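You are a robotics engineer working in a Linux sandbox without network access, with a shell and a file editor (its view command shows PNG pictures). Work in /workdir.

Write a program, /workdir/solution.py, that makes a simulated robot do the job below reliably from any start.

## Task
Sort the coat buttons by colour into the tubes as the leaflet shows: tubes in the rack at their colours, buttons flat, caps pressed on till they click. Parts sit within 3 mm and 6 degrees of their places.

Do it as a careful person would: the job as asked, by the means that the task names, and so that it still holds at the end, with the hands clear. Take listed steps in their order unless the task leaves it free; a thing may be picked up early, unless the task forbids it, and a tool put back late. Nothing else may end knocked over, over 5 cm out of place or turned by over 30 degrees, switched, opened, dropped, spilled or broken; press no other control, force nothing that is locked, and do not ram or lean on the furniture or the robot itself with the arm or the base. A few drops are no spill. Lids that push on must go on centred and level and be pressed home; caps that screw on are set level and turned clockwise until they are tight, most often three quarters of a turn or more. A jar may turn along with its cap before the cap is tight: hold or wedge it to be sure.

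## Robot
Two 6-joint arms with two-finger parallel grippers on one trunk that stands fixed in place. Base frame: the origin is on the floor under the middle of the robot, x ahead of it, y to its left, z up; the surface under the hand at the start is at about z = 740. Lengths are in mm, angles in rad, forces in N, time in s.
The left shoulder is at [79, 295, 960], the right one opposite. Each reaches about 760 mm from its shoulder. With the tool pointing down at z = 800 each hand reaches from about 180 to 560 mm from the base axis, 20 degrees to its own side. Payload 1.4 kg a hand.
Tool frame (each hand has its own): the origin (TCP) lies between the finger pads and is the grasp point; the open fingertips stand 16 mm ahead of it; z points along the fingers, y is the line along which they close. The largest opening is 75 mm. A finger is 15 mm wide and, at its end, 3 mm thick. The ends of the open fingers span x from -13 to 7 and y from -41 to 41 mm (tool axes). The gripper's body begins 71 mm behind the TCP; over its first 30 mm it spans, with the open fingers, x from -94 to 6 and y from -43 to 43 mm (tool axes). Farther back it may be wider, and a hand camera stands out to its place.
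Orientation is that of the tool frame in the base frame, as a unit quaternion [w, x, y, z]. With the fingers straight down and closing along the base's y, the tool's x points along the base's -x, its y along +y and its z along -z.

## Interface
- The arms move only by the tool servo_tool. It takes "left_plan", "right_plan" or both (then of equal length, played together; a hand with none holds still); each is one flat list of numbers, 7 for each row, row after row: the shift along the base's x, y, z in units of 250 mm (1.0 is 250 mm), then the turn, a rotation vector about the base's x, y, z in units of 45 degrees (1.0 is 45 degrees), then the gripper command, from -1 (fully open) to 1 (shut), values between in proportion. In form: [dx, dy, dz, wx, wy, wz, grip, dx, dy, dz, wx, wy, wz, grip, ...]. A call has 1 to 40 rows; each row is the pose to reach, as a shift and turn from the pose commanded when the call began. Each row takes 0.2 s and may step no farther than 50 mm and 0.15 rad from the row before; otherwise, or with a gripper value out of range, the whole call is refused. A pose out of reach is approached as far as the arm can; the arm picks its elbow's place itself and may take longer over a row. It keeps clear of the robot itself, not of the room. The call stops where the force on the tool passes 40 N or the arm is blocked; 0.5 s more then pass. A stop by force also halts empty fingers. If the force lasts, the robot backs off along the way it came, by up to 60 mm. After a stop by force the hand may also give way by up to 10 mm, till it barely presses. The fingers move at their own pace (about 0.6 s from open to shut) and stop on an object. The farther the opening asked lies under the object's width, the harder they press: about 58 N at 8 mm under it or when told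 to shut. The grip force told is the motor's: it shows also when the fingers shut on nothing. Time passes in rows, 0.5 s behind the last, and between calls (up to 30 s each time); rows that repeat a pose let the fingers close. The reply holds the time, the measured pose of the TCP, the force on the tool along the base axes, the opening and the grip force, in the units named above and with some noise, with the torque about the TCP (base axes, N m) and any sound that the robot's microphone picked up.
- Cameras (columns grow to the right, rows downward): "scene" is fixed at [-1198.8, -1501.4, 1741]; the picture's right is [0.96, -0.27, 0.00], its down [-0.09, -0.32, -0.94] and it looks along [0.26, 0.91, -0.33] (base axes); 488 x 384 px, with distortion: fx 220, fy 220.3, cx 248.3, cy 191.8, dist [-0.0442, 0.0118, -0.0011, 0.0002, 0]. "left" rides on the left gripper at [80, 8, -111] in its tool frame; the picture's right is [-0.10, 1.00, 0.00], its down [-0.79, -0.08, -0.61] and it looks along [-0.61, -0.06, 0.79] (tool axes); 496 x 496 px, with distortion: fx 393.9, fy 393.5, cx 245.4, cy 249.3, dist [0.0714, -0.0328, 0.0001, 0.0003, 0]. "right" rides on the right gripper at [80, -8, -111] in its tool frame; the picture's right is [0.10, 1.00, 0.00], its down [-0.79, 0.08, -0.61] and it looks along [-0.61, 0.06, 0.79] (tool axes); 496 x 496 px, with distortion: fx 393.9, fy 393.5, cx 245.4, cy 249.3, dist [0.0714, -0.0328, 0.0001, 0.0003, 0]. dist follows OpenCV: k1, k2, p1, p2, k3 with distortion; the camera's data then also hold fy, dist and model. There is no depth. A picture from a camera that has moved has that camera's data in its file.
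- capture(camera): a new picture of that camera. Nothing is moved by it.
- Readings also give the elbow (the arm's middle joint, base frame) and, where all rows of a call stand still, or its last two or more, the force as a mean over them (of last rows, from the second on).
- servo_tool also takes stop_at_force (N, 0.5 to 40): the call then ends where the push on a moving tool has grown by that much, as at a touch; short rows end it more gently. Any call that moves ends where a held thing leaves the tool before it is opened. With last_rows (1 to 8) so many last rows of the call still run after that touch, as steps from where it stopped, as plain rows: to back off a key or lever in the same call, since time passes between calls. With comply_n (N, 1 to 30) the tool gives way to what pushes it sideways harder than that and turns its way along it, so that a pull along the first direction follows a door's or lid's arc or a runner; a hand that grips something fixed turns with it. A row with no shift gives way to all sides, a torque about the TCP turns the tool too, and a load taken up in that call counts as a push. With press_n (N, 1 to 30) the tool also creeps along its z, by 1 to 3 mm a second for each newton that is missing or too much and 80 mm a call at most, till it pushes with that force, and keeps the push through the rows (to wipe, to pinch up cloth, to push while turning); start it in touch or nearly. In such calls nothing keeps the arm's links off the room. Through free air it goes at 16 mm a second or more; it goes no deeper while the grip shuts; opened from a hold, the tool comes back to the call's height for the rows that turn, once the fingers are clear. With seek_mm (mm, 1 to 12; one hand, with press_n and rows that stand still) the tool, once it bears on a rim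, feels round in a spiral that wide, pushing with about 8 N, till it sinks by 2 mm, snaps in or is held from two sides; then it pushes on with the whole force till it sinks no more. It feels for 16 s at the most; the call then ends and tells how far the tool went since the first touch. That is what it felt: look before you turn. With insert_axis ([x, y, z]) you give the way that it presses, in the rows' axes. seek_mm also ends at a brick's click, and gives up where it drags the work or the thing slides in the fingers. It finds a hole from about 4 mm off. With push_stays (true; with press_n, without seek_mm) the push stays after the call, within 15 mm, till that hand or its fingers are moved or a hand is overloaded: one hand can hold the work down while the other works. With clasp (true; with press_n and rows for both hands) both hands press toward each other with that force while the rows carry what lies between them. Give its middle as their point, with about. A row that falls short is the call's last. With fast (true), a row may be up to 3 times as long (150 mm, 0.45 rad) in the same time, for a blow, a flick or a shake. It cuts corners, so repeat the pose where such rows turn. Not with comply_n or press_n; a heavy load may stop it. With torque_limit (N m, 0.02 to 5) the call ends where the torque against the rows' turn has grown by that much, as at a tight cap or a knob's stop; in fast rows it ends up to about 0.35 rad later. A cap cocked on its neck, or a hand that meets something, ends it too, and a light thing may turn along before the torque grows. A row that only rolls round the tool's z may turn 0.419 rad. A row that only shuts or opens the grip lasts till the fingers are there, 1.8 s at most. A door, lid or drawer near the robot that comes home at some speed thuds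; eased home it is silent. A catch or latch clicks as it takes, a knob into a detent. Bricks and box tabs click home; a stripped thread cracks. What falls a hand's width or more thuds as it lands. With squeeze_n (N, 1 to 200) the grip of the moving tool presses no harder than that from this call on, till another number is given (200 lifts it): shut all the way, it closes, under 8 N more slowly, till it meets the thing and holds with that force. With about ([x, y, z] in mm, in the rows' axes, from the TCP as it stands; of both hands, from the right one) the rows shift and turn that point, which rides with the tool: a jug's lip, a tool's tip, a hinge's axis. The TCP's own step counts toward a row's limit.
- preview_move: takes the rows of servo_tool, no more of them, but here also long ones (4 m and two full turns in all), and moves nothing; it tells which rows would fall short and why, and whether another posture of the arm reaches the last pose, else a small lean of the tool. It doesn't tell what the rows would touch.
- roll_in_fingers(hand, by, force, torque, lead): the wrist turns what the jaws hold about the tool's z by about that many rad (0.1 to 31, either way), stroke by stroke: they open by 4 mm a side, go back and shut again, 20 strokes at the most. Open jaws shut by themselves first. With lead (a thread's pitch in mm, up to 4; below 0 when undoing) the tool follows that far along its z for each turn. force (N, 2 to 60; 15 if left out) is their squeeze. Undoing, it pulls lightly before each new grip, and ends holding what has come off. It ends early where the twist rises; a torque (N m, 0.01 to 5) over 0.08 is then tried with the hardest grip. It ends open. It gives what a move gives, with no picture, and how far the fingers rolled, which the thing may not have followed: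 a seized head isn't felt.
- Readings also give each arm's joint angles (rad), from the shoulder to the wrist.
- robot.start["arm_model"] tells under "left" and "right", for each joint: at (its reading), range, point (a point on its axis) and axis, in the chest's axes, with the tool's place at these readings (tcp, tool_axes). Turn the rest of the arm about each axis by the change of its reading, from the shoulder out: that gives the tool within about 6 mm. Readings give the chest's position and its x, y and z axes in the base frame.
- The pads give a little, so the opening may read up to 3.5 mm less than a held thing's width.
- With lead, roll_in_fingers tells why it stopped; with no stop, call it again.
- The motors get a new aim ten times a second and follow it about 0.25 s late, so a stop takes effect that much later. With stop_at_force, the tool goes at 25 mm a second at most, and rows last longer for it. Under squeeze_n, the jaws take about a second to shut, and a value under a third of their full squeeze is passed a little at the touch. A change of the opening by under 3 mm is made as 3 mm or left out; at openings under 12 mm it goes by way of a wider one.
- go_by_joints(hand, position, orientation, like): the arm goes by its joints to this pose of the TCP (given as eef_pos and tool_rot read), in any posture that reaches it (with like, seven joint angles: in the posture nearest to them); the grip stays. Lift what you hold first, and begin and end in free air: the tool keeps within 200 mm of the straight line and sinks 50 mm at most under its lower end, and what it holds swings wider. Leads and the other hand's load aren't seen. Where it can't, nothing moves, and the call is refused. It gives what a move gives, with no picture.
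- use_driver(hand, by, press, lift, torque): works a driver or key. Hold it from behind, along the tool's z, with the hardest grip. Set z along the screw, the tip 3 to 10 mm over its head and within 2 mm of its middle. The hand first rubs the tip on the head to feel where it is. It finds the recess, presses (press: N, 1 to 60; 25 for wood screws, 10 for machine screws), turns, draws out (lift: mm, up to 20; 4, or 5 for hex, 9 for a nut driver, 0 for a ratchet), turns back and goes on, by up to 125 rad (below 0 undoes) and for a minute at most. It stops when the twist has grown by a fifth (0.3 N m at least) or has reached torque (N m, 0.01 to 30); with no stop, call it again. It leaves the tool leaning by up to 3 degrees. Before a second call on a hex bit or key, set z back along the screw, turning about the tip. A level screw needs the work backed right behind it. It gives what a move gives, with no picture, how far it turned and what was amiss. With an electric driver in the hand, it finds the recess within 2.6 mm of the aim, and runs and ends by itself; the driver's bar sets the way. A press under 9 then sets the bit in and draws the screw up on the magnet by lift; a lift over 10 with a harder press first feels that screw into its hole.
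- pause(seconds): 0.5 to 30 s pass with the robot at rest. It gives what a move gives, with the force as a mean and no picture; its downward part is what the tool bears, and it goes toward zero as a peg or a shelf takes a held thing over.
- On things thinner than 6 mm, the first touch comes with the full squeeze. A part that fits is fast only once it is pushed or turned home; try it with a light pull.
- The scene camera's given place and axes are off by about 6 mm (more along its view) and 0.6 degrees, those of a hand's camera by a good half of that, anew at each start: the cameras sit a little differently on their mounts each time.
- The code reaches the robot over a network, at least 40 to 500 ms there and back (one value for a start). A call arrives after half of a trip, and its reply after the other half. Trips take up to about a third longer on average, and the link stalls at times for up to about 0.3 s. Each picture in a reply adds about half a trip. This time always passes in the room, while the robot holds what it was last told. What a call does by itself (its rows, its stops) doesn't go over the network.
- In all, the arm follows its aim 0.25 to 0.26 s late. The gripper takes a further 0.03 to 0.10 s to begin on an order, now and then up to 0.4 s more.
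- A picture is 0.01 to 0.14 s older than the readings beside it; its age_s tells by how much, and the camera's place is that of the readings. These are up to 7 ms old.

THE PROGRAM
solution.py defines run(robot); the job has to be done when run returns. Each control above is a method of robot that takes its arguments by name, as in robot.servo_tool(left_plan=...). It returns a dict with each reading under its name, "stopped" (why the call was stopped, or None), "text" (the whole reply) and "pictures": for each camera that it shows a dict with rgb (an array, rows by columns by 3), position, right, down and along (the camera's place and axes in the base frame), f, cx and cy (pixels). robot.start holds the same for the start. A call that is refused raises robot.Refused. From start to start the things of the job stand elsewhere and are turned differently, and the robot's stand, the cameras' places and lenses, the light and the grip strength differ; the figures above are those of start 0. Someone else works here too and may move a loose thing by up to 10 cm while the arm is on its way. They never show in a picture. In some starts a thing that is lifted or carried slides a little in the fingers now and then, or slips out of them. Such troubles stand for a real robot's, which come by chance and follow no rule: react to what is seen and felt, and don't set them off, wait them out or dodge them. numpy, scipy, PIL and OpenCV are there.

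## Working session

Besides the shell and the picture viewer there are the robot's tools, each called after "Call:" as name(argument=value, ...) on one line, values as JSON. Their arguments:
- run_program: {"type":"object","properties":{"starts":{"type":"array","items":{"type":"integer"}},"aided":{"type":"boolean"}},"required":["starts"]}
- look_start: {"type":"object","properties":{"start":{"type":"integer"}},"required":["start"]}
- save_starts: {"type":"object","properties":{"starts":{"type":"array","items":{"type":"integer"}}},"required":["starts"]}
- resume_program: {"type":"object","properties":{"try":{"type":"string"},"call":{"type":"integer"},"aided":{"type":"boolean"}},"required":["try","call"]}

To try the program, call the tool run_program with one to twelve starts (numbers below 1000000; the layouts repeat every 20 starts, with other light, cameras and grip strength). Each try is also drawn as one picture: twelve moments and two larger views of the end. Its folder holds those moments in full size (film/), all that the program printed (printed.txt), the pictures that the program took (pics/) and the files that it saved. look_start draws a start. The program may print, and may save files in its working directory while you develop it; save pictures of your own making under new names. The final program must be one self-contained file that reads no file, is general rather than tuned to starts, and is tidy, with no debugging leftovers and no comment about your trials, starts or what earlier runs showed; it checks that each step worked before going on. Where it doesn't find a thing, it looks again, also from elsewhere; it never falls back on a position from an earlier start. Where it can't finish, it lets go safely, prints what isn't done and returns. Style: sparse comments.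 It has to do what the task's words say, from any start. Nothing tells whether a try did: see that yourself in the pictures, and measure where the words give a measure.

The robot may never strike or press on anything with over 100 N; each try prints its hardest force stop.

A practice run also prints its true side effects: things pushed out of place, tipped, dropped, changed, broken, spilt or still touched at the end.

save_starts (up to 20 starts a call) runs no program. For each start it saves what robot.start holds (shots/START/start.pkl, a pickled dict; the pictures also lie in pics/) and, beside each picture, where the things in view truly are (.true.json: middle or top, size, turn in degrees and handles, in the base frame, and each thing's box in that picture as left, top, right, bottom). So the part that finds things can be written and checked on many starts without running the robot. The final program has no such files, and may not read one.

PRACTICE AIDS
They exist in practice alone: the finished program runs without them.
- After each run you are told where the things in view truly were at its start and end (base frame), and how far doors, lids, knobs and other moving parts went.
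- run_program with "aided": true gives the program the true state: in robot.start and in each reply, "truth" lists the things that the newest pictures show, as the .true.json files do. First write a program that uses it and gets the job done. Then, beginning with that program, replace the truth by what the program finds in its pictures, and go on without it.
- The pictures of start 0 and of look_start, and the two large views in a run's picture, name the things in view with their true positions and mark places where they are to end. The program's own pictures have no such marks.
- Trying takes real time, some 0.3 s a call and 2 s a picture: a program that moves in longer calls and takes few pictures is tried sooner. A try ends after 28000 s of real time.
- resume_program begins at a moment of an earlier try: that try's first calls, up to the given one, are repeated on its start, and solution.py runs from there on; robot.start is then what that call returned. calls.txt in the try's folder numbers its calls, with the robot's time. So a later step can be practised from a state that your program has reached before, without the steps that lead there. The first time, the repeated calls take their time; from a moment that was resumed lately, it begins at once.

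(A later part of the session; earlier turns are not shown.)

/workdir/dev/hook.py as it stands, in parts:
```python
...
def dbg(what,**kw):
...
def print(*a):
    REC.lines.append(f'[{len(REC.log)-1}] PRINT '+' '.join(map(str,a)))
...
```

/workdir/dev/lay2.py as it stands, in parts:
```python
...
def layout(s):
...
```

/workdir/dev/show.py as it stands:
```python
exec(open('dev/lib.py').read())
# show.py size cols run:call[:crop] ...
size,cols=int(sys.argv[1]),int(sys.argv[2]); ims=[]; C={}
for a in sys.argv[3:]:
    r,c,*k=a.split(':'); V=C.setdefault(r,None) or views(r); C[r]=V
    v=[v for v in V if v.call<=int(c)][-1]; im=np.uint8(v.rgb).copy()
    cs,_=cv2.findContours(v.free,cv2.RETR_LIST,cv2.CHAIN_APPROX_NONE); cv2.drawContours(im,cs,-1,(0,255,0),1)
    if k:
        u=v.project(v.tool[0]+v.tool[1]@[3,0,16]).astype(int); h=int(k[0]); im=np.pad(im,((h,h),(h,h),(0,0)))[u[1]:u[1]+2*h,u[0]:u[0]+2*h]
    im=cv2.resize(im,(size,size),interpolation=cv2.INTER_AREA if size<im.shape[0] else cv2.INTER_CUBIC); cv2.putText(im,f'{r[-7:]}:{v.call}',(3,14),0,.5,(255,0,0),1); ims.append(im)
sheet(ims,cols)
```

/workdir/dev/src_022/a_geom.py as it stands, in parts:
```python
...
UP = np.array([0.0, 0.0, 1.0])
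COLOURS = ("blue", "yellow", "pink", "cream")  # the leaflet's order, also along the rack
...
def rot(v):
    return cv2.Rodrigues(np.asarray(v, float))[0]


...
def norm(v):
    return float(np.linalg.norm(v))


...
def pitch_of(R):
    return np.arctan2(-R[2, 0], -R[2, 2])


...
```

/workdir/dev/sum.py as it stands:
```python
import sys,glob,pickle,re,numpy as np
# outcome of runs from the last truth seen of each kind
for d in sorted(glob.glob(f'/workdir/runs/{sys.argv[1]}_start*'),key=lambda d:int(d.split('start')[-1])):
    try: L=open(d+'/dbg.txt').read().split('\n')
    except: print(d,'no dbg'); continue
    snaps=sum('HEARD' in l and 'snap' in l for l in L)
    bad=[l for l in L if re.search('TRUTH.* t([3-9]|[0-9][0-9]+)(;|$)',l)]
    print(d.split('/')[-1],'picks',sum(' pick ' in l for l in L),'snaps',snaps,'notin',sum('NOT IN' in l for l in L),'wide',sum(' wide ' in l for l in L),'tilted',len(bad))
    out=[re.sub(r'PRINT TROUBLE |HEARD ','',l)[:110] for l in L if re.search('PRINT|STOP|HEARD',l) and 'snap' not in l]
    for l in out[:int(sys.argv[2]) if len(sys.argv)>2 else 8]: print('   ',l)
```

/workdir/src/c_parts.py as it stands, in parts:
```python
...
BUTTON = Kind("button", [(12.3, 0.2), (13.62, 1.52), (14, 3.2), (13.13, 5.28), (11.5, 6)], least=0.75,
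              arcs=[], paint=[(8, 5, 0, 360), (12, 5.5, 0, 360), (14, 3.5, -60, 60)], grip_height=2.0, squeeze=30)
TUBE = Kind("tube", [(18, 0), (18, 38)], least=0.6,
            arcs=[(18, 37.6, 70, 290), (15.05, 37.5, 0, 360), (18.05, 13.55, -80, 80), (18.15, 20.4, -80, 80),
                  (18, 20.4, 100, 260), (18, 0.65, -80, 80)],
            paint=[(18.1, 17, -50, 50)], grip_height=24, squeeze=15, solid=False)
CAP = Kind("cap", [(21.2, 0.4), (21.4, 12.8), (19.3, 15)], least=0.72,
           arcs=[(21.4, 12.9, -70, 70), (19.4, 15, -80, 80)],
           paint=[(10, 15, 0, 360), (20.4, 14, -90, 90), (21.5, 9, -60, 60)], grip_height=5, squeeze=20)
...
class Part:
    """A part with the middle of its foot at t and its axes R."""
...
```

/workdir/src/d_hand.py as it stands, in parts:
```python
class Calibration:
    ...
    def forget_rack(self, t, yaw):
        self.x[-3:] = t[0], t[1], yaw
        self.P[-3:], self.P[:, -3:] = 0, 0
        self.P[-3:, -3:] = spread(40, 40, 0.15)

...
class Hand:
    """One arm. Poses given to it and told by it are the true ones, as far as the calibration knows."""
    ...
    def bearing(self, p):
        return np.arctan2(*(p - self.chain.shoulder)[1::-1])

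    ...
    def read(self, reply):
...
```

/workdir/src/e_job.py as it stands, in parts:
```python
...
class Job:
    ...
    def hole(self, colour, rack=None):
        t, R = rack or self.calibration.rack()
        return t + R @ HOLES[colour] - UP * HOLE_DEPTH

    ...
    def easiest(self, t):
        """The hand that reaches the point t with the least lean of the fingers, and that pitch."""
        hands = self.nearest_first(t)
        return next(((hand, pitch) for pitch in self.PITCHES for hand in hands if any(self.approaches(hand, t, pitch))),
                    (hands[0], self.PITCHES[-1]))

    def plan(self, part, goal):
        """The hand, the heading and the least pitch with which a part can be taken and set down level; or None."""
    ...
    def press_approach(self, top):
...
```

```bash
cd /workdir && cat > dev/plan.py <<'E'
exec(open('dev/lay2.py').read().split("if __name__")[0])
import time
class Rb: pass
Job.make_way_for=lambda s,h:None; Hand.can_follow=lambda s,p:True
for s in map(int,sys.argv[1:]):
    rb=Rb(); rb.start=pickle.load(open(f'shots/{s}/start.pkl','rb')); job=Job(rb); t0=time.time()
    L=layout(s); t,Y=L['rack']; job.calibration.forget_rack(t,np.arctan2(Y[1,0],Y[0,0]))
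    P={(k,c):Part(k,c,L[n][c]) for k,n in ((TUBE,'tubes'),(CAP,'caps')) for c in COLOURS}; job.loose=list(P.values())
    for p in job.loose: p.sightings=2
    def f(part,goal):
        pl=job.plan(part,goal); txt='--' if pl is None else f'{pl[0].name[0]}{np.degrees(pl[2]):.0f}'+(f'/{pl[1]-pl[0].bearing(part.t):.1f}' if abs(pl[1]-pl[0].bearing(part.t))>.1 else '')
        if pl is None or pl[2]>.5: txt+='('+','.join(f'{h.name[0]}{np.degrees(p):.0f}' for h,p in (job.easiest(x+UP*part.kind.grip_height) for x in (part.t,goal)))+')'
        return txt
    out=[]
    for k,z in ((TUBE,0),(CAP,29)):
        for c in COLOURS: out.append(f(P[k,c],job.hole(c)+UP*z)); job.loose.remove(P[k,c])
        out.append('|')
    B=sorted(L['buttons'],key=lambda b:norm(b-job.left.chain.shoulder))
    for b in (B[0],B[-1]):
        for c in ('blue','cream'): out.append(f(Part(BUTTON,c,b),job.hole(c)+UP*38))
    out.append('|')
    for c in COLOURS:
        h,R,_=job.press_approach(job.hole(c)+UP*44); out.append(f'{h.name[0]}{np.degrees(pitch_of(R)):.0f}')
    print(s,' '.join(out),f'{time.time()-t0:.0f}s',flush=True)
E
(python3 dev/plan.py 0 1 2 3 4 5 6 7 8 9 > /tmp/p1.txt 2>&1 &  python3 dev/plan.py 10 11 12 13 14 15 16 17 18 19 > /tmp/p2.txt 2>&1; wait); cat /tmp/p1.txt /tmp/p2.txt
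```

```text
0 r34(r5,l9) r28 r21 r16 | r34(r0,l9) r28 r21 r16 | l11 l32(l0,r16) l11 l32(l7,r16) | l9 l14 r21 r14 51s
1 r34(r0,l0) l11 r9 r0 | l32(r0,l0) r21 r9 r0 | l0 l0 l0 l0 | l9 l9 l9 l9 17s
2 r25 r30(r0,l2) r34(r30,l16) l34(r2,l28) | r25 r30(r30,l2) r34(r0,l16) r41(r16,l28) | l0 l28 l16 l28 | l9 l9 l14 l28 72s
3 r0 r0 r7 r0 | r0 r9 r0 r0 | l0 l21/-0.3 l5 l21 | r9 r9 r9 r9 7s
4 r21 r9 r23 r0 | r21 r23 r0 r9 | l11/0.9 l18/-0.9 l11 l18 | l9 r9 r9 r9 22s
5 r21 r11/0.6 r7 r2 | r21/0.6 r11 r7/1.5 r2 | l0 l23/-0.3 l0 l23 | l9 l9 r9 r9 17s
6 r14 r0 r28 r0 | r0 r25 r0 r11 | l0 r14 l2 l32(l2,r0) | r9 r9 r9 r9 17s
7 r25 r11/0.6 r0 r0 | r25 r11 r0/0.6 r0 | l0 l0 l0 l0 | l9 l9 l9 r9 10s
8 r0 r0 r11 r9 | r0 r9 r2 r9 | l0 l9/-0.3 l0 l9 | l9 l9 l9 r9 6s
9 r0 r0 r5 r14 | r0 r2 r5 r14 | l0 l25 l7 l25 | r9 r9 r9 r11 12s
10 r37(r18,l7) r32(r0,l16) r32(r32,l25) r25 | r37(r5,l9) r32(r32,l16) r28 r25 | l9 l34(l0,r25) l14 l34(l14,r25) | l9 l14 l23 r25 89s
11 r14 r2 r2 r0 | r14 r2 r0 r0 | l28 l14 l28 l14 | r11 r9 r9 r9 14s
12 r2 r9 r16 r25 | r2 r9 r16 r25 | l0 l30(l0,r25) l7 l30(l7,r25) | l9 l9 r16 r25 33s
13 r5 r5 r9 r14 | r5 r5 r9/0.6 r14 | l0 r21 l0 l32(l0,r14) | l9 r9 r9 r9 15s
14 r18 r16/1.8 r5 r0 | r18/0.6 r11 l41/-0.6(r-7,r5) r0 | l0/0.9 l16/1.2 l0 l16 | l9 l9 r9 r9 17s
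15 l23 l9 r9 r0 | r25 r14 r5 r0 | l14 l0 l14 l2 | l9 l9 l9 l9 13s
16 l23 l9 r11 r5 | l28 r21 r11/0.3 r5 | l0/0.3 l7/0.6 l0 l7 | l9 l9 l9 r9 16s
17 r34(r16,l2) r30(r0,l9) r30(r30,l18) r21 | r34(r0,l2) r30(r28,l9) r25 r21 | l2 l28 l5 l28 | l9 l9 l16 r21 60s
18 r25 r14 r14 r0 | r25 r14 r2 r0 | l30(l0,r25) l25 l30(l14,r25) l25 | r25 r11 r9 r9 39s
19 r16 r7 r5 r0 | r16 r9 r2 r0 | l11 r32(l0,r0) l11 r30(l0,r0) | l9 r9 r9 r9 18s
```

Call:
run_program(starts=[14,10,3,6], aided=true)

```text
start 14: the program ran to its end; ended at 989 s after 1043 calls; force stops 0; side effects: none; picture: runs/023_start14/film.png
truly, at the start (base frame, mm): tube rack middle [402.0, 24.0, 752.0], turned -78.0 degrees; blue-banded tube middle [360.0, -221.0, 763.0], turned -84.0 degrees; coat button middle [297.0, 365.0, 747.0], turned -40.0 degrees; coat button middle [380.0, 305.0, 747.0], turned -91.0 degrees; coat button middle [417.0, 359.0, 747.0], turned -49.0 degrees; coat button middle [265.0, 311.0, 747.0], turned -53.0 degrees; coat button middle [350.0, 249.0, 747.0], turned -12.0 degrees; pink-banded tube middle [432.0, -214.0, 763.0], turned -84.0 degrees; coat button middle [322.0, 309.0, 747.0], turned -49.0 degrees; coat button middle [403.0, 247.0, 747.0], turned -50.0 degrees; cream-banded tube middle [288.0, -228.0, 763.0], turned -84.0 degrees; coat button middle [359.0, 362.0, 747.0], turned -73.0 degrees; coat button middle [291.0, 252.0, 747.0], turned -94.0 degrees; tube cap middle [295.0, -299.0, 751.0], turned -84.0 degrees; tube cap middle [439.0, -285.0, 751.0], turned -84.0 degrees; tube cap middle [224.0, -306.0, 751.0], turned -84.0 degrees
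truly, at the end (base frame, mm): tube rack middle [401.0, 24.0, 752.0], turned -78.0 degrees; yellow-banded tube middle [400.0, 57.0, 771.0], turned -2.0 degrees; coat button middle [399.0, 58.0, 765.0], turned -144.0 degrees; pink-banded tube middle [414.0, -8.0, 771.0], turned -55.0 degrees; coat button middle [413.0, -9.0, 771.0], turned -153.0 degrees; coat button middle [414.0, -9.0, 765.0], turned -89.0 degrees; coat button middle [412.0, -8.0, 759.0], turned -72.0 degrees; cream-banded tube middle [427.0, -72.0, 771.0], turned -70.0 degrees; coat button middle [428.0, -71.0, 759.0], turned -162.0 degrees; coat button middle [426.0, -72.0, 765.0], turned -101.0 degrees; tube cap middle [386.0, 122.0, 788.0], turned -82.0 degrees; tube cap middle [400.0, 57.0, 788.0], turned -39.0 degrees; tube cap middle [427.0, -72.0, 788.0], turned -53.0 degrees; coat button tray middle [323.0, 308.0, 746.0], turned -95.0 degrees; tube tray middle [328.0, -261.0, 746.0], turned -84.0 degrees

start 10: the program ran to its end; ended at 2039 s after 1757 calls; force stops 0; side effects: none; picture: runs/023_start10/film.png
truly, at the start (base frame, mm): tube rack middle [539.0, 46.0, 752.0], turned -73.0 degrees; coat button middle [455.0, 370.0, 747.0], turned -32.0 degrees; coat button middle [546.0, 323.0, 747.0], turned -83.0 degrees; coat button middle [405.0, 257.0, 747.0], turned -83.0 degrees; yellow-banded tube middle [444.0, -205.0, 763.0], turned -81.0 degrees; coat button middle [431.0, 313.0, 747.0], turned -45.0 degrees; coat button middle [524.0, 263.0, 747.0], turned -4.0 degrees; coat button middle [401.0, 368.0, 747.0], turned -30.0 degrees; coat button middle [487.0, 319.0, 747.0], turned -40.0 degrees; coat button middle [577.0, 268.0, 747.0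], turned -42.0 degrees; coat button middle [465.0, 257.0, 747.0], turned -86.0 degrees; tube cap middle [526.0, -264.0, 751.0], turned -81.0 degrees; tube cap middle [668.0, -243.0, 751.0], turned -81.0 degrees; tube cap middle [454.0, -275.0, 751.0], turned -81.0 degrees; tube cap middle [597.0, -253.0, 751.0], turned -81.0 degrees; coat button tray middle [489.0, 318.0, 746.0], turned -87.0 degrees
truly, at the end (base frame, mm): tube rack middle [539.0, 46.0, 752.0], turned -73.0 degrees; blue-banded tube middle [517.0, 143.0, 771.0], turned -16.0 degrees; yellow-banded tube middle [536.0, 79.0, 771.0], turned -27.0 degrees; coat button middle [535.0, 79.0, 759.0], turned -72.0 degrees; coat button middle [536.0, 78.0, 765.0], turned -27.0 degrees; pink-banded tube middle [555.0, 16.0, 771.0], turned -62.0 degrees; coat button middle [554.0, 16.0, 765.0], turned -72.0 degrees; coat button middle [554.0, 16.0, 759.0], turned -62.0 degrees; cream-banded tube middle [574.0, -47.0, 771.0], turned -68.0 degrees; coat button middle [574.0, -48.0, 765.0], turned -129.0 degrees; coat button middle [573.0, -47.0, 759.0], turned -167.0 degrees; tube cap middle [517.0, 143.0, 788.0], turned -10.0 degrees; tube cap middle [536.0, 79.0, 788.0], turned -41.0 degrees; tube cap middle [455.0, -275.0, 751.0], turned -81.0 degrees; tube cap middle [574.0, -47.0, 788.0], turned -59.0 degrees; coat button tray middle [495.0, 308.0, 746.0], turned -86.0 degrees

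start 3: the program ran to its end; ended at 1978 s after 1616 calls; force stops 0; side effects: none; picture: runs/023_start3/film.png
truly, at the start (base frame, mm): tube rack middle [326.0, -89.0, 752.0], turned 161.0 degrees; blue-banded tube middle [466.0, -366.0, 763.0], turned -100.0 degrees; coat button middle [358.0, 197.0, 747.0], turned -37.0 degrees; coat button middle [444.0, 141.0, 747.0], turned -88.0 degrees; coat button middle [298.0, 89.0, 747.0], turned -89.0 degrees; yellow-banded tube middle [324.0, -340.0, 763.0], turned -100.0 degrees; coat button middle [478.0, 197.0, 747.0], turned -46.0 degrees; coat button middle [329.0, 142.0, 747.0], turned -50.0 degrees; coat button middle [416.0, 83.0, 747.0], turned -10.0 degrees; pink-banded tube middle [537.0, -379.0, 763.0], turned -100.0 degrees; coat button middle [304.0, 200.0, 747.0], turned -36.0 degrees; coat button middle [385.0, 143.0, 747.0], turned -46.0 degrees; coat button middle [469.0, 84.0, 747.0], turned -48.0 degrees; cream-banded tube middle [395.0, -353.0, 763.0], turned -100.0 degrees; coat button middle [420.0, 197.0, 747.0], turned -70.0 degrees; coat button middle [357.0, 84.0, 747.0], turned -91.0 degrees
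truly, at the end (base frame, mm): tube rack middle [327.0, -90.0, 752.0], turned 161.0 degrees; blue-banded tube middle [417.0, -129.0, 771.0], turned -61.0 degrees; coat button middle [419.0, -129.0, 765.0], turned -65.0 degrees; coat button middle [417.0, -130.0, 771.0], turned -108.0 degrees; coat button middle [417.0, -129.0, 759.0], turned -123.0 degrees; yellow-banded tube middle [356.0, -107.0, 771.0], turned -57.0 degrees; coat button middle [356.0, -106.0, 771.0], turned -83.0 degrees; coat button middle [357.0, -108.0, 765.0], turned -82.0 degrees; coat button middle [355.0, -107.0, 759.0], turned -32.0 degrees; pink-banded tube middle [294.0, -84.0, 771.0], turned -48.0 degrees; coat button middle [295.0, -85.0, 765.0], turned -71.0 degrees; coat button middle [293.0, -83.0, 759.0], turned -80.0 degrees; coat button middle [294.0, -84.0, 771.0], turned -79.0 degrees; cream-banded tube middle [232.0, -62.0, 771.0], turned -35.0 degrees; coat button middle [232.0, -64.0, 759.0], turned -76.0 degrees; coat button middle [231.0, -62.0, 765.0], turned -148.0 degrees

start 6: the program ran to its end; ended at 1120 s after 1138 calls; force stops 0; side effects: none; picture: runs/023_start6/film.png
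truly, at the start (base frame, mm): tube rack middle [380.0, -101.0, 752.0], turned -27.0 degrees; blue-banded tube middle [564.0, -367.0, 763.0], turned -106.0 degrees; coat button middle [395.0, 235.0, 747.0], turned -55.0 degrees; coat button middle [460.0, 156.0, 747.0], turned -106.0 degrees; coat button middle [305.0, 151.0, 747.0], turned -107.0 degrees; yellow-banded tube middle [425.0, -328.0, 763.0], turned -106.0 degrees; coat button middle [509.0, 199.0, 747.0], turned -63.0 degrees; coat button middle [350.0, 192.0, 747.0], turned -68.0 degrees; coat button middle [416.0, 110.0, 747.0], turned -27.0 degrees; pink-banded tube middle [633.0, -386.0, 763.0], turned -106.0 degrees; coat button middle [345.0, 255.0, 747.0], turned -53.0 degrees; coat button middle [405.0, 175.0, 747.0], turned -64.0 degrees; coat button middle [467.0, 94.0, 747.0], turned -65.0 degrees; cream-banded tube middle [495.0, -347.0, 763.0], turned -106.0 degrees; coat button middle [454.0, 217.0, 747.0], turned -88.0 degrees; coat button middle [360.0, 128.0, 747.0], turned -109.0 degrees
truly, at the end (base frame, mm): tube rack middle [379.0, -101.0, 752.0], turned -27.0 degrees; yellow-banded tube middle [352.0, -81.0, 771.0], turned -65.0 degrees; coat button middle [351.0, -81.0, 765.0], turned -107.0 degrees; coat button middle [353.0, -81.0, 771.0], turned -102.0 degrees; coat button middle [351.0, -81.0, 759.0], turned -41.0 degrees; pink-banded tube middle [411.0, -111.0, 771.0], turned -70.0 degrees; coat button middle [411.0, -110.0, 759.0], turned -124.0 degrees; coat button middle [412.0, -112.0, 771.0], turned -81.0 degrees; coat button middle [412.0, -112.0, 765.0], turned -89.0 degrees; cream-banded tube middle [471.0, -140.0, 771.0], turned -75.0 degrees; coat button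 middle [471.0, -139.0, 759.0], turned -162.0 degrees; coat button middle [471.0, -139.0, 765.0], turned -148.0 degrees; tube cap middle [294.0, -52.0, 788.0], turned -45.0 degrees; tube cap middle [352.0, -81.0, 788.0], turned -55.0 degrees; tube cap middle [411.0, -111.0, 788.0], turned -63.0 degrees; tube cap middle [471.0, -140.0, 788.0], turned -70.0 degrees
```

```bash
cd /workdir; python3 dev/sum.py 023 22
```

```text
023_start3 picks 22 snaps 4 notin 29 wide 16 tilted 0
    [166] PRINT Trouble: no loose yellow tube is to be seen within reach
    [211] PRINT Trouble: no loose yellow tube is to be seen within reach
    [256] PRINT Trouble: no loose yellow tube is to be seen within reach
    [848] PRINT Trouble: the yellow button does not go into its place
    [1132] PRINT Trouble: the pink button does not go into its place
    [1616] PRINT {'blue': 3, 'yellow': 3, 'pink': 3, 'cream': 2} {'yellow', 'pink', 'blue', 'cream'} []
023_start6 picks 22 snaps 4 notin 7 wide 22 tilted 0
    [145] PRINT Trouble: no loose yellow tube is to be seen within reach
    [1115] PRINT Trouble: the cream cap does not sit level on its tube
    [1138] PRINT {'blue': 3, 'yellow': 3, 'pink': 3, 'cream': 2} {'pink', 'yellow', 'blue', 'cream'} []
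023_start10 picks 32 snaps 3 notin 24 wide 25 tilted 0
    [720] PRINT Trouble: the yellow button does not go into its place
    [788] PRINT Trouble: a pose is out of reach
    [921] PRINT Trouble: the yellow button was missed
    [1026] PRINT Trouble: a pose is out of reach
    [1094] PRINT Trouble: a pose is out of reach
    [1155] PRINT Trouble: a pose is out of reach
    [1303] PRINT Trouble: a pose is out of reach
    [1388] PRINT Trouble: the fingers did not get down to the cream button
    [1757] PRINT {'blue': 3, 'yellow': 3, 'pink': 2, 'cream': 2} {'blue', 'cream', 'yellow'} []
023_start14 picks 22 snaps 4 notin 6 wide 20 tilted 0
    [705] PRINT Trouble: the fingers did not get down to the cream button
    [1043] PRINT {'blue': 3, 'yellow': 3, 'pink': 3, 'cream': 2} {'pink', 'blue', 'yellow', 'cream'} []
```

```bash
cd /workdir && sed -n '1,400p' runs/023_start3/dbg.txt | grep -E "loose|pick|see |Trouble|no plan" | head -30 | cut -c1-200; echo; grep -E "loose|pick|see |Trouble|no plan" runs/023_start6/dbg.txt | head -14 | cut -c1-200
```

```text
[45] loose pit3 535 -385, yet4 323 -344, blt4 465 -372, crt3 394 -358, blc4 381 -428, pic2 310 -413, yec2 525 -456, crc3 453 -442, crc2 327 -346
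[47] pick blue tube right pitch 0 swing 0.0
[50]   see blue tube [-0.7 -0.3 -1.1] z 742.7
[53]   see blue tube [-0.2  0.5 -0.3] z 742.4
[120] no plan yellow tube [ 323.3 -344.5  744.6]
[122] pick cream tube right pitch 0 swing 0.0
[125]   see cream tube [-2.4  1.4 -0.8] z 743.6
[132] loose pit2 533 -387, crt2 392 -359, blc3 378 -429, pic1 306 -414, yec2 519 -457, crc3 448 -442, crc2 325 -346, yet2 320 -345
[141] no plan yellow tube [ 320.1 -344.8  744.3]
[166] loose pit2 533 -387, crt2 392 -359, blc3 378 -429, pic1 306 -414, yec2 519 -457, crc3 448 -442, crc2 325 -346
[166] PRINT Trouble: no loose yellow tube is to be seen within reach
[177] loose pit3 534 -387, crt3 391 -358, blc4 377 -428, pic2 306 -413, yec3 520 -457, crc5 448 -442, crc2 326 -346, yet4 321 -344
[186] no plan yellow tube [ 320.7 -344.1  744.3]
[211] loose pit3 534 -387, crt3 391 -358, blc4 377 -428, pic2 306 -413, yec3 520 -457, crc5 448 -442, crc2 326 -346
[211] PRINT Trouble: no loose yellow tube is to be seen within reach
[222] loose pit3 533 -387, crt3 391 -358, blc4 377 -428, pic2 306 -413, yec3 520 -457, crc5 448 -442, crc2 326 -346, yet4 321 -344
[231] no plan yellow tube [ 320.6 -344.2  744.3]
[256] loose pit3 533 -387, crt3 391 -358, blc4 377 -428, pic2 306 -413, yec3 520 -457, crc5 448 -442, crc2 326 -346
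[256] PRINT Trouble: no loose yellow tube is to be seen within reach
[267] loose pit3 533 -387, crt3 391 -358, blc4 377 -428, pic2 306 -413, yec3 519 -456, crc5 448 -442, crc1 324 -345, yet4 320 -344
[269] pick yellow tube right pitch 0 swing 0.0
[272]   see yellow tube [-0.2  1.0 -1.2] z 743.0
[275]   see yellow tube [0.2 0.4 0.1] z 743.2
[339] pick pink tube right pitch 7 swing 0.0
[342]   see pink tube [ 2.3  1.8 -0.0] z 743.9
[345]   see pink tube [-0.2  0.6 -0.1] z 743.8
[384] pick cream tube right pitch 0 swing 0.0
[387]   see cream tube [ 0.1  0.5 -0.4] z 743.9
[390]   see cream tube [ 0.8  1.2 -0.7] z 743.2
[426] loose blb2 294 92, blb4 356 199, yeb2 413 86, pib4 384 144, crb5 421 198, crb2 356 86, yeb3 328 145, yeb5 476 197, pib3 304 201, blb4 442 143, pib2 467 87

[45] loose yet4 439 -326, crt4 509 -343, blt5 579 -362, blc3 492 -413, crc3 560 -430, pic2 422 -394, crc3 453 -327, yec3 632 -449, pit2 653 -380
[47] pick blue tube right pitch 16 swing 0.0
[50]   see blue tube [ 4.6 -1.9  2.7] z 746.8
[54]   see blue tube [0.3 0.3 0.2] z 747.0
[92] no plan yellow tube [ 438.8 -325.7  744.2]
[94] pick cream tube right pitch 2 swing 0.0
[97]   see cream tube GONE
[112] loose blc3 487 -412, crc2 556 -431, pic3 416 -393, crc2 449 -329, yec3 628 -450, pit2 648 -381, yet4 435 -326, crt3 561 -372
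[114] no plan yellow tube [ 435.0 -325.5  744.2]
[116] pick cream tube right pitch 11 swing 0.0
[119]   see cream tube [1.9 1.0 0.8] z 745.5
[145] loose blc3 487 -412, crc2 556 -431, pic3 416 -393, crc2 449 -329, yec3 628 -450, pit2 648 -381, crt3 563 -371
[145] PRINT Trouble: no loose yellow tube is to be seen within reach
[160] loose blc3 488 -412, crc2 556 -431, pic3 416 -393, crc1 446 -327, yec3 628 -450, pit2 648 -382, crt4 560 -371, yet4 435 -326
```

```bash
cd /workdir && awk -F'[][]' '$2>=745 && $2<=850' runs/023_start3/dbg.txt | cut -c1-150 | head -70
```

```text
[748]     sink 5.0 2.6 1.0 -0.2 -0.3 -0.4 | xy [ 0.9 -0.5] worst [1.0 0.5] N 6.1
[748]   floor -1.0
[749]   see yellow button [0.7 0.2 0.0] z 741.6
[755]   grip miss [-0.2  1.1 -0.1] width 26.7
[760]   held [ 1.7 -0.1  0.1] tilt 0.1 share 1.00 seen 0.71 w 26.7
[760]   tube [-0.2 -0.4 -0.0] tilt [-0.3 -0.1] share 0.89 seen 0.80
[760]   aim off [-1.5  1.1 21.7]
[763]   held [ 1.7 -0.0  0.1] tilt 0.1 share 1.00 seen 0.71 w 26.7
[763]   tube [-0.2 -0.2 -0.1] tilt [-0.3 -0.1] share 0.94 seen 0.56
[763]   aim off [-1.6 -1.7  6.3]
[774]     sink 6.3 5.5 4.5 0.8 1.1 0.9 1.3 1.5 1.0 -0.5 -0.9 -1.2 | xy [-0.9  0.6] worst [1.6 0.9] N 1.8
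[775]   held [ 1.7 -0.1  0.1] tilt 0.2 share 0.92 seen 0.71 w 26.7
[775]   tube [-0.1 -0.2 -0.0] tilt [-0.2 -0.3] share 0.92 seen 0.37
[775]   aim off [-2.0  1.4 -1.0]
[775]   NOT IN
[781]   held [ 1.8 -0.1  0.1] tilt 0.1 share 1.00 seen 0.71 w 26.7
[781]   tube [-0.2 -0.4 -0.1] tilt [-0.2 -0.2] share 0.95 seen 0.61
[781]   aim off [-0.1  1.2  7.5]
[786]     sink 7.5 4.8 4.1 1.3 -0.9 -1.1 | xy [-0.7 -0.8] worst [0.8 0.8] N 3.8
[787]   held [1.5 0.0 0.1] tilt -0.1 share 0.98 seen 0.71 w 26.7
[787]   tube [-0.2 -0.2 -0.1] tilt [-0.2 -0.3] share 0.94 seen 0.34
[787]   aim off [-2.0 -0.6 -1.1]
[787]   NOT IN
[793]   held [ 1.8 -0.1  0.1] tilt 0.2 share 1.00 seen 0.71 w 26.7
[793]   tube [-0.2 -0.4 -0.1] tilt [-0.2 -0.2] share 0.93 seen 0.64
[793]   aim off [-0.2  0.6  8.9]
[805]     sink 8.9 5.7 2.7 0.3 0.7 0.6 -0.2 -0.4 -0.5 -0.5 -0.6 -0.7 -0.8 | xy [-0.0  0.1] worst [1.0 0.8] N 4.2
[806]   held [1.4 0.0 0.1] tilt -0.3 share 0.94 seen 0.71 w 26.7
[806]   tube [ 0.0 -0.4 -0.0] tilt [-0.1 -0.3] share 0.92 seen 0.36
[806]   aim off [-2.0  0.9 -1.1]
[806]   NOT IN
[811]   held [ 1.8 -0.1  0.1] tilt 0.0 share 1.00 seen 0.71 w 26.7
[811]   tube [-0.1 -0.5 -0.0] tilt [-0.2 -0.2] share 0.95 seen 0.61
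[811]   aim off [-0.7  0.7  8.3]
[815]     sink 8.3 2.8 0.4 -0.9 -1.1 | xy [-0.6  0.6] worst [0.6 0.7] N 2.7
[816]   held [1.4 0.0 0.2] tilt -0.3 share 0.95 seen 0.71 w 26.7
[816]   tube [-0.1 -0.3 -0.0] tilt [-0.0 -0.4] share 0.92 seen 0.35
[816]   aim off [-2.2  0.7 -1.0]
[816]   NOT IN
[819]     down n 2 low -6.5 end [ 1.5  1.7 -2.7] maxN -2.7
[820]   rack n 135 share 0.82 dt [-0.2 -0.6  0.4] dr [-0.0 -0.0 -0.1]
[820]   held [ 1.7 -0.1  0.1] tilt 0.0 share 1.00 seen 0.71 w 26.7
[820]   tube [-0.4 -0.3 -0.1] tilt [-0.6 -0.1] share 0.94 seen 0.60
[820]   aim off [-2.0  0.3  8.8]
[828]     sink 8.8 8.2 4.7 0.8 1.5 1.6 -0.6 -1.0 -1.1 | xy [-0.3 -0.1] worst [1.6 0.4] N 1.8
[829]   held [ 1.3 -0.1  0.2] tilt -0.3 share 0.86 seen 0.71 w 26.7
[829]   tube [-0.3 -0.2 -0.1] tilt [-0.3 -0.3] share 0.92 seen 0.34
[829]   aim off [-1.8 -0.4 -1.0]
[829]   NOT IN
[833]     down n 3 low -4.6 end [0.7 1.5 1.5] maxN 1.5
[834]   held [ 1.8 -0.1  0.1] tilt 0.1 share 1.00 seen 0.71 w 26.7
[834]   tube [-0.5 -0.4 -0.1] tilt [-0.4 -0.4] share 0.90 seen 0.64
[834]   aim off [ 0.4 -0.2  9.4]
[845]     sink 9.4 3.9 0.4 0.5 1.9 -0.0 -0.4 -0.7 -0.5 -1.0 -0.8 -1.0 | xy [0.6 0.5] worst [1.2 0.5] N 3.7
[846]   held [-0.1  0.0 -0.0] tilt 0.3 share 0.65 seen 0.73 w 26.7
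[846]   wide [0.3 0.0 0.8] tilt [-0.1 -4.4  0.0] share 0.87 n 43 55
[846]   tube [-0.4 -0.3 -0.1] tilt [-0.4 -0.4] share 0.86 seen 0.36
[846]   aim off [-2.4  0.2 -1.2]
[846]   NOT IN
[848] PRINT Trouble: the yellow button does not go into its place
```

```bash
cd /workdir && cat dev/aimerr.py; python3 dev/show.py 330 4 023_start3:763:110 023_start3:775:110 023_start3:806:110 023_start3:846:110 023_start3:781:110 023_start3:787:110 023_start3:816:110 023_start3:829:110
```

```text
exec(open('dev/lib.py').read())
rows=[]
for d in sys.argv[1:]:
  for run in sorted(glob.glob(f'runs/{d}*')):
    log,notes=pickle.load(open(run+'/log.pkl','rb'))
    for n in notes:
        if n['tag']!='aim' or not n['truth']: continue
        T=n['truth']; rack=[t for t in T if 'rack' in t['name']]
        if not rack: continue
        R=rot(UP*np.radians(rack[0]['yaw'])); c=np.array(rack[0]['centre'],float)
        holes=[c+R@(HOLES[n['colour']]*[s,s,1]) for s in (1,-1)]
        hole=min(holes,key=lambda h:norm(h[:2]-n['hole'][:2])); hole[2]=764
        k=n['kind']; near=lambda kind:[t for t in T if t['name'].split()[-1]==kind and norm(np.array(t['centre'])[:2]-hole[:2])<25]
        me=near(k)
        if not me: continue
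        me=max(me,key=lambda t:t['centre'][2]); foot=np.array(me['centre'],float)-UP*dict(tube=19,button=3,cap=7.5)[k]
        if k!='tube':
            tb=near('tube')
            if not tb: continue
            hole=np.array(tb[0]['centre'],float)+UP*19
        H=rot(UP*n['heading'])
        rows.append((run[-7:],k,n['call'],np.degrees(n['pitch']),n['rel']@H,(foot-hole)@H,me['tilt']))
for k in ('tube','button','cap'):
  for run in sorted({r[0] for r in rows}):
    for lo,hi in ((-9,12),(12,24),(24,31),(31,50)):
        S=[r for r in rows if r[0]==run and r[1]==k and lo<=r[3]<hi and r[4][2]<12]
        if S:
            E=np.array([r[4]-r[5] for r in S]); print(k,run,lo,hi,len(S),'est-true',E.mean(0),'sd',E.std(0),'tilt',np.mean([r[6] for r in S]).round(1))
```

View /workdir/dev/m0.png

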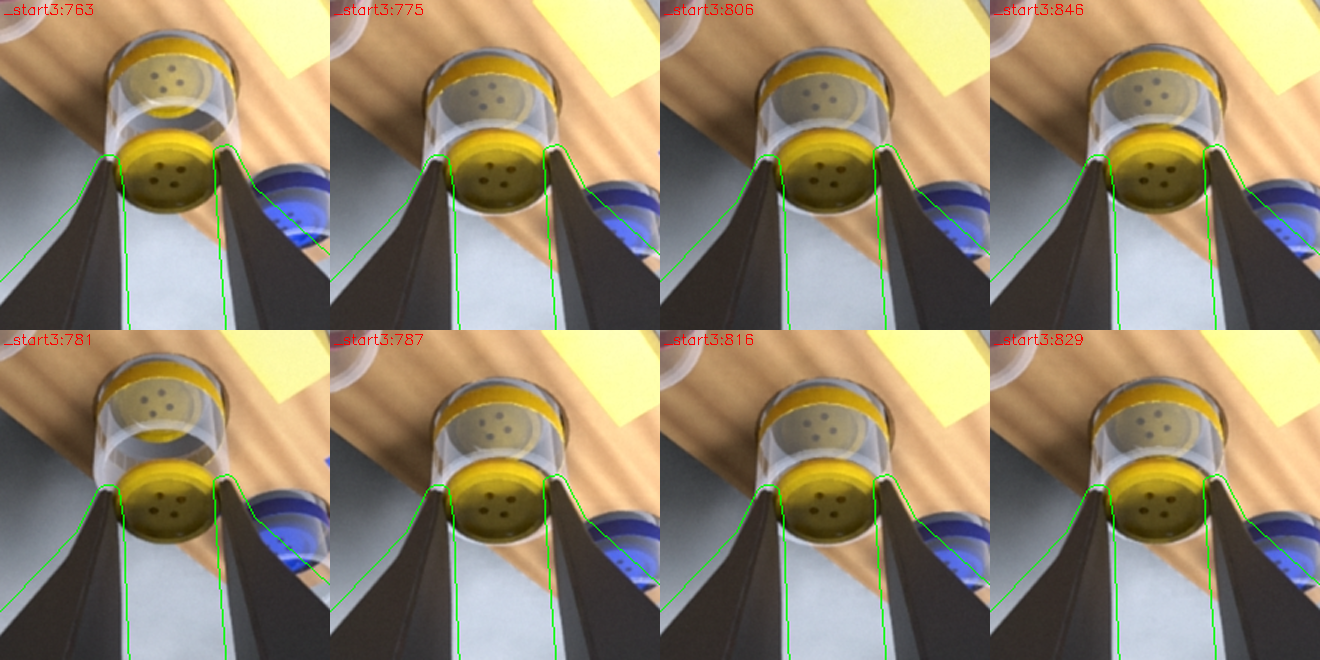

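```bash
cd /workdir && python3 dev/aimerr.py 023 | grep -v tube | cut -c1-130; python3 - <<'E'
exec(open('/workdir/dev/lib.py').read())
log,notes=pickle.load(open('runs/023_start3/log.pkl','rb'))
for n in notes:
    if n['tag']=='aim' and 755<n['call']<850:
        T=[t for t in n['truth'] if norm(np.array(t['centre'][:2])-n['hole'][:2])<20 and 'rack' not in t['name']]
        b=max([t for t in T if 'button' in t['name']],key=lambda t:t['centre'][2]); tb=[t for t in T if 'tube' in t['name']][0]
        H=rot(UP*n['heading']); print(n['call'],np.degrees(n['pitch']).round(),np.degrees(n['heading']).round(),n['rel']@H,(np.array(b['centre'])-tb['centre']-UP*22)@H,b['tilt'],tb['tilt'])
E
```

```text
button _start3 -9 12 36 est-true [ 0.4  -0.04 -0.5 ] sd [0.85 0.48 0.71] tilt 1.0
button _start3 12 24 27 est-true [-0.4   0.01  0.32] sd [0.88 0.5  0.47] tilt 0.6
button _start3 24 31 11 est-true [-1.45 -0.23  1.42] sd [0.35 0.38 0.36] tilt 2.3
button _start6 -9 12 16 est-true [ 1.05  0.1  -0.58] sd [0.4  0.34 0.47] tilt 0.8
button _start6 12 24 13 est-true [-0.64 -0.05  0.98] sd [1.18 0.33 0.9 ] tilt 1.2
button _start6 24 31 3 est-true [0.55 0.11 0.06] sd [0.2  0.16 0.24] tilt 2.7
button start10 -9 12 19 est-true [ 0.37  0.12 -0.11] sd [1.25 0.37 0.92] tilt 1.0
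button start10 12 24 45 est-true [ 0.67 -0.19 -0.26] sd [0.99 0.46 0.9 ] tilt 1.1
button start10 24 31 4 est-true [ 1.43 -0.1  -0.65] sd [0.12 0.35 0.24] tilt 3.5
button start14 -9 12 19 est-true [ 0.42 -0.14 -0.05] sd [0.73 0.39 0.84] tilt 1.7
button start14 12 24 3 est-true [1.35 0.3  0.05] sd [1.17 0.27 0.38] tilt 3.0
cap _start6 -9 12 6 est-true [-0.52 -0.13  0.09] sd [0.53 0.48 0.44] tilt 0.5
cap _start6 12 24 2 est-true [-0.61 -0.45  1.1 ] sd [0.38 0.13 0.02] tilt 1.0
cap start10 -9 12 2 est-true [-0.68 -0.1   0.36] sd [0.09 0.14 0.01] tilt 1.0
cap start10 12 24 2 est-true [ 1.11 -0.34  0.04] sd [0.75 0.07 0.25] tilt 1.0
cap start14 -9 12 2 est-true [-0.13  0.15  1.03] sd [0.07 0.19 0.2 ] tilt 0.5
cap start14 12 24 2 est-true [-0.87 -0.16  0.95] sd [0.22 0.49 0.25] tilt 0.5
760 14.0 -54.0 [-1.52  1.12 21.69] [-2.43  1.76 22.  ] 1 0
763 14.0 -54.0 [-1.63 -1.65  6.33] [-1.98 -1.03  6.  ] 0 0
775 14.0 -54.0 [-1.98  1.4  -1.03] [-2.43  1.76 -1.  ] 1 0
781 14.0 -54.0 [-0.14  1.19  7.48] [-1.03  1.98  7.  ] 0 0
787 14.0 -54.0 [-2.03 -0.63 -1.07] [-2.79 -0.44 -1.  ] 0 0
793 14.0 -54.0 [-0.16  0.6   8.89] [-0.22  1.4   9.  ] 0 0
806 14.0 -54.0 [-2.03  0.86 -1.12] [-1.62  1.18 -1.  ] 0 0
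811 14.0 -54.0 [-0.73  0.68  8.27] [-0.81  0.59  8.  ] 0 0
816 14.0 -54.0 [-2.18  0.74 -1.  ] [-2.21  0.37 -1.  ] 0 0
820 14.0 -54.0 [-1.98  0.3   8.78] [-2.21  0.37  9.  ] 1 0
829 14.0 -54.0 [-1.76 -0.41 -0.98] [-1.4  -0.22 -1.  ] 0 0
834 14.0 -54.0 [ 0.39 -0.22  9.43] [ 0.81 -0.59  9.  ] 0 0
846 14.0 -54.0 [-2.43  0.17 -1.23] [-0.59 -0.81 -1.  ] 1 0
```

```bash
cd /workdir && python3 - <<'E'
import re,glob,pickle,numpy as np
for d in sorted(glob.glob('runs/023_*')):
    L=open(d+'/dbg.txt').read().split('\n'); log,notes=pickle.load(open(d+'/log.pkl','rb')); A={n['call']:n for n in notes if n['tag']=='aim'}
    for i,l in enumerate(L):
        if ' pick ' in l: cur=' '.join(l.split()[2:7])
        m=re.search(r'\[(\d+)\] +wide (.*) share ([\d.]+) n (\d+) (\d+)',l)
        if m and int(m[5])>1.3*int(m[4]) and float(m[3])>.6:
            n=A.get(int(m[1])); T=[t for t in n['truth'] if t['name'].split()[-1]==n['kind'] and np.linalg.norm(np.array(t['centre'][:2])-n['hole'][:2])<25]; t=max(T,key=lambda t:t['centre'][2]) if T else {}
            print(d[-7:],m[1],cur,m[2],m[3],m[4],m[5],'z %.0f'%n['rel'][2],'true tilt',t.get('tilt'))
E
```

```text
start10 344 blue button left pitch 7 [-0.6  0.0  1.0] tilt [-0.0 -3.3 -0.0] 0.90 29 56 z 0 true tilt 0
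start10 348 blue button left pitch 7 [ 0.7 -0.1 -0.4] tilt [-0.1  4.2 -0.0] 1.00 29 63 z 10 true tilt 3
start10 432 blue button left pitch 7 [ 0.2 -0.0  0.2] tilt [-0.3 -2.4  0.0] 0.89 41 55 z -1 true tilt 1
start10 543 yellow button left pitch 16 [ 1.0  0.2 -0.3] tilt [ 0.2 -7.0 -0.1] 0.84 35 54 z -1 true tilt 0
start10 549 yellow button left pitch 16 [ 0.3 -0.2  0.7] tilt [ 0.4  7.1 -0.1] 0.98 34 62 z 6 true tilt 7
start10 663 yellow button left pitch 16 [ 2.6  0.0 -1.6] tilt [ 0.2 -6.2 -0.1] 0.88 30 56 z -2 true tilt 1
start10 672 yellow button left pitch 16 [ 0.2 -0.2  0.4] tilt [-0.5  4.4  0.0] 1.00 36 66 z 11 true tilt 6
start10 784 yellow button left pitch 16 [-0.4  0.0  1.1] tilt [ 0.0 -6.9 -0.0] 0.84 38 52 z 1 true tilt 0
start10 857 yellow button left pitch 16 [-2.0  0.1  2.4] tilt [-0.2 -4.7  0.0] 0.83 38 52 z 2 true tilt 0
start10 869 yellow button left pitch 16 [ 2.9 -0.2 -2.0] tilt [ 0.2  4.6 -0.1] 1.00 34 64 z 6 true tilt 5
start10 983 yellow button left pitch 16 [ 2.2  0.1 -1.6] tilt [ 0.1 -6.2 -0.0] 0.88 21 56 z -2 true tilt 1
start10 1025 pink button left pitch 23 [ 2.9  0.1 -0.7] tilt [ 0.2 -4.5 -0.1] 0.89 24 59 z -2 true tilt 1
start10 1093 pink button left pitch 23 [-1.0  0.1  1.3] tilt [ 0.2 -5.0 -0.1] 0.83 33 54 z 1 true tilt 0
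start10 1154 pink button left pitch 23 [-0.6  0.0  1.3] tilt [ 0.2 -4.3 -0.1] 0.80 26 52 z 1 true tilt 0
start10 1209 pink button left pitch 23 [ 2.5 -0.0  0.8] tilt [ 0.2  0.6 -0.1] 1.00 8 62 z 17 true tilt 1
start10 1302 pink button left pitch 23 [0.8 0.3 0.4] tilt [ 0.3 -4.8 -0.2] 0.83 26 55 z -0 true tilt 1
start10 1415 cream button right pitch 23 [ 0.2 -0.0  0.5] tilt [-0.2  2.5  0.1] 0.84 36 52 z 16 true tilt 0
start10 1512 cream button right pitch 23 [ 0.8 -0.2  1.7] tilt [-0.0 -0.5  0.0] 0.92 25 58 z 24 true tilt 0
start10 1723 cream cap right pitch 23 [ 0.5 -0.1 -1.2] tilt [ 0.2 -2.8 -0.1] 0.84 48 100 z -7 true tilt 2
start14 224 cream tube right pitch 0 [ 3.4  0.3 -4.0] tilt [-0.6 -0.9 -0.0] 0.66 80 121 z -11 true tilt 1
start14 358 blue button left pitch 0 [-0.5  0.0  1.0] tilt [ 0.2 -3.9 -0.0] 0.95 37 54 z -0 true tilt 1
start14 408 blue button left pitch -5 [ 2.1 -0.2 -3.0] tilt [ 0.4 -9.9  0.0] 0.97 43 59 z 3 true tilt 1
start14 511 yellow button left pitch 0 [ 1.3 -0.0 -0.7] tilt [ 0.2 -5.3  0.0] 0.98 41 59 z 7 true tilt 1
start14 556 yellow button left pitch 0 [ 1.2 -0.0 -1.4] tilt [ 0.2 -5.9  0.0] 0.97 43 59 z 9 true tilt 1
start14 678 pink button left pitch 7 [0.9 0.1 1.1] tilt [ 0.6 -2.2 -0.1] 1.00 35 63 z 6 true tilt 2
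start14 739 cream button left pitch 16 [ 0.9  0.2 -0.1] tilt [ 0.2 -8.7 -0.0] 0.77 30 50 z -0 true tilt 2
start14 768 cream button left pitch 16 [ 1.6  0.0 -0.1] tilt [ 0.5  2.1 -0.2] 0.96 48 64 z 15 true tilt 0
_start3 521 blue button left pitch 23 [ 0.6 -0.1  1.4] tilt [-0.3  1.8  0.1] 1.00 19 64 z 1 true tilt 1
_start3 564 blue button left pitch 23 [-2.1 -0.0  2.0] tilt [-0.6 -2.7  0.2] 0.80 23 52 z 1 true tilt 0
_start3 568 blue button left pitch 23 [ 1.5 -0.0 -0.4] tilt [ 0.1  4.5 -0.1] 1.00 32 64 z 8 true tilt 3
_start3 974 yellow button left pitch 14 [0.1 0.0 0.2] tilt [-0.2 -1.6  0.0] 0.98 44 65 z -2 true tilt 1
_start3 989 yellow button left pitch 14 [ 1.0 -0.1 -0.5] tilt [-0.2  2.0  0.0] 0.94 42 61 z 9 true tilt 2
_start3 1203 pink button left pitch 2 [ 2.8 -0.2 -1.8] tilt [ 0.1 -6.3 -0.0] 0.97 35 58 z -4 true tilt 0
_start3 1242 pink button left pitch 2 [ 0.8 -0.0  0.8] tilt [ 0.5 -2.1 -0.0] 0.97 45 62 z 9 true tilt 0
_start3 1265 pink button left pitch 2 [ 0.8 -0.1 -0.9] tilt [-0.0  1.7  0.0] 1.00 46 64 z -2 true tilt 3
_start3 1364 cream button left pitch 0 [ 2.4 -0.2 -2.5] tilt [ 0.6  0.5 -0.0] 0.79 36 48 z 7 true tilt 0
_start6 257 cream tube right pitch 11 [ 2.4  0.5 -2.0] tilt [ 1.0 -1.0 -0.3] 0.62 88 118 z 5 true tilt 0
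_start6 379 blue button left pitch 0 [-0.7  0.0  0.5] tilt [-0.1 -2.3 -0.0] 0.97 43 61 z -1 true tilt 1
_start6 432 blue button left pitch 0 [-0.1 -0.0 -0.9] tilt [-0.1 -5.4 -0.0] 0.94 39 60 z -4 true tilt 1
_start6 634 pink button left pitch 21 [-1.0  0.0  0.8] tilt [-0.3 -2.4  0.1] 1.00 38 65 z 25 true tilt 2
_start6 679 pink button left pitch 21 [-2.7 -0.1 -0.2] tilt [-0.5  5.3  0.2] 0.94 29 68 z -2 true tilt 6
_start6 820 cream button right pitch 18 [-1.4  0.0  1.5] tilt [-0.1 -7.1  0.0] 0.78 18 50 z 1 true tilt 1
_start6 826 cream button right pitch 18 [ 1.4  0.1 -0.4] tilt [-0.2  6.8  0.0] 0.78 30 50 z 7 true tilt 7
_start6 952 yellow cap right pitch 28 [ 2.4  0.1 -2.6] tilt [-0.1 -0.8  0.0] 0.98 81 120 z 22 true tilt None
```

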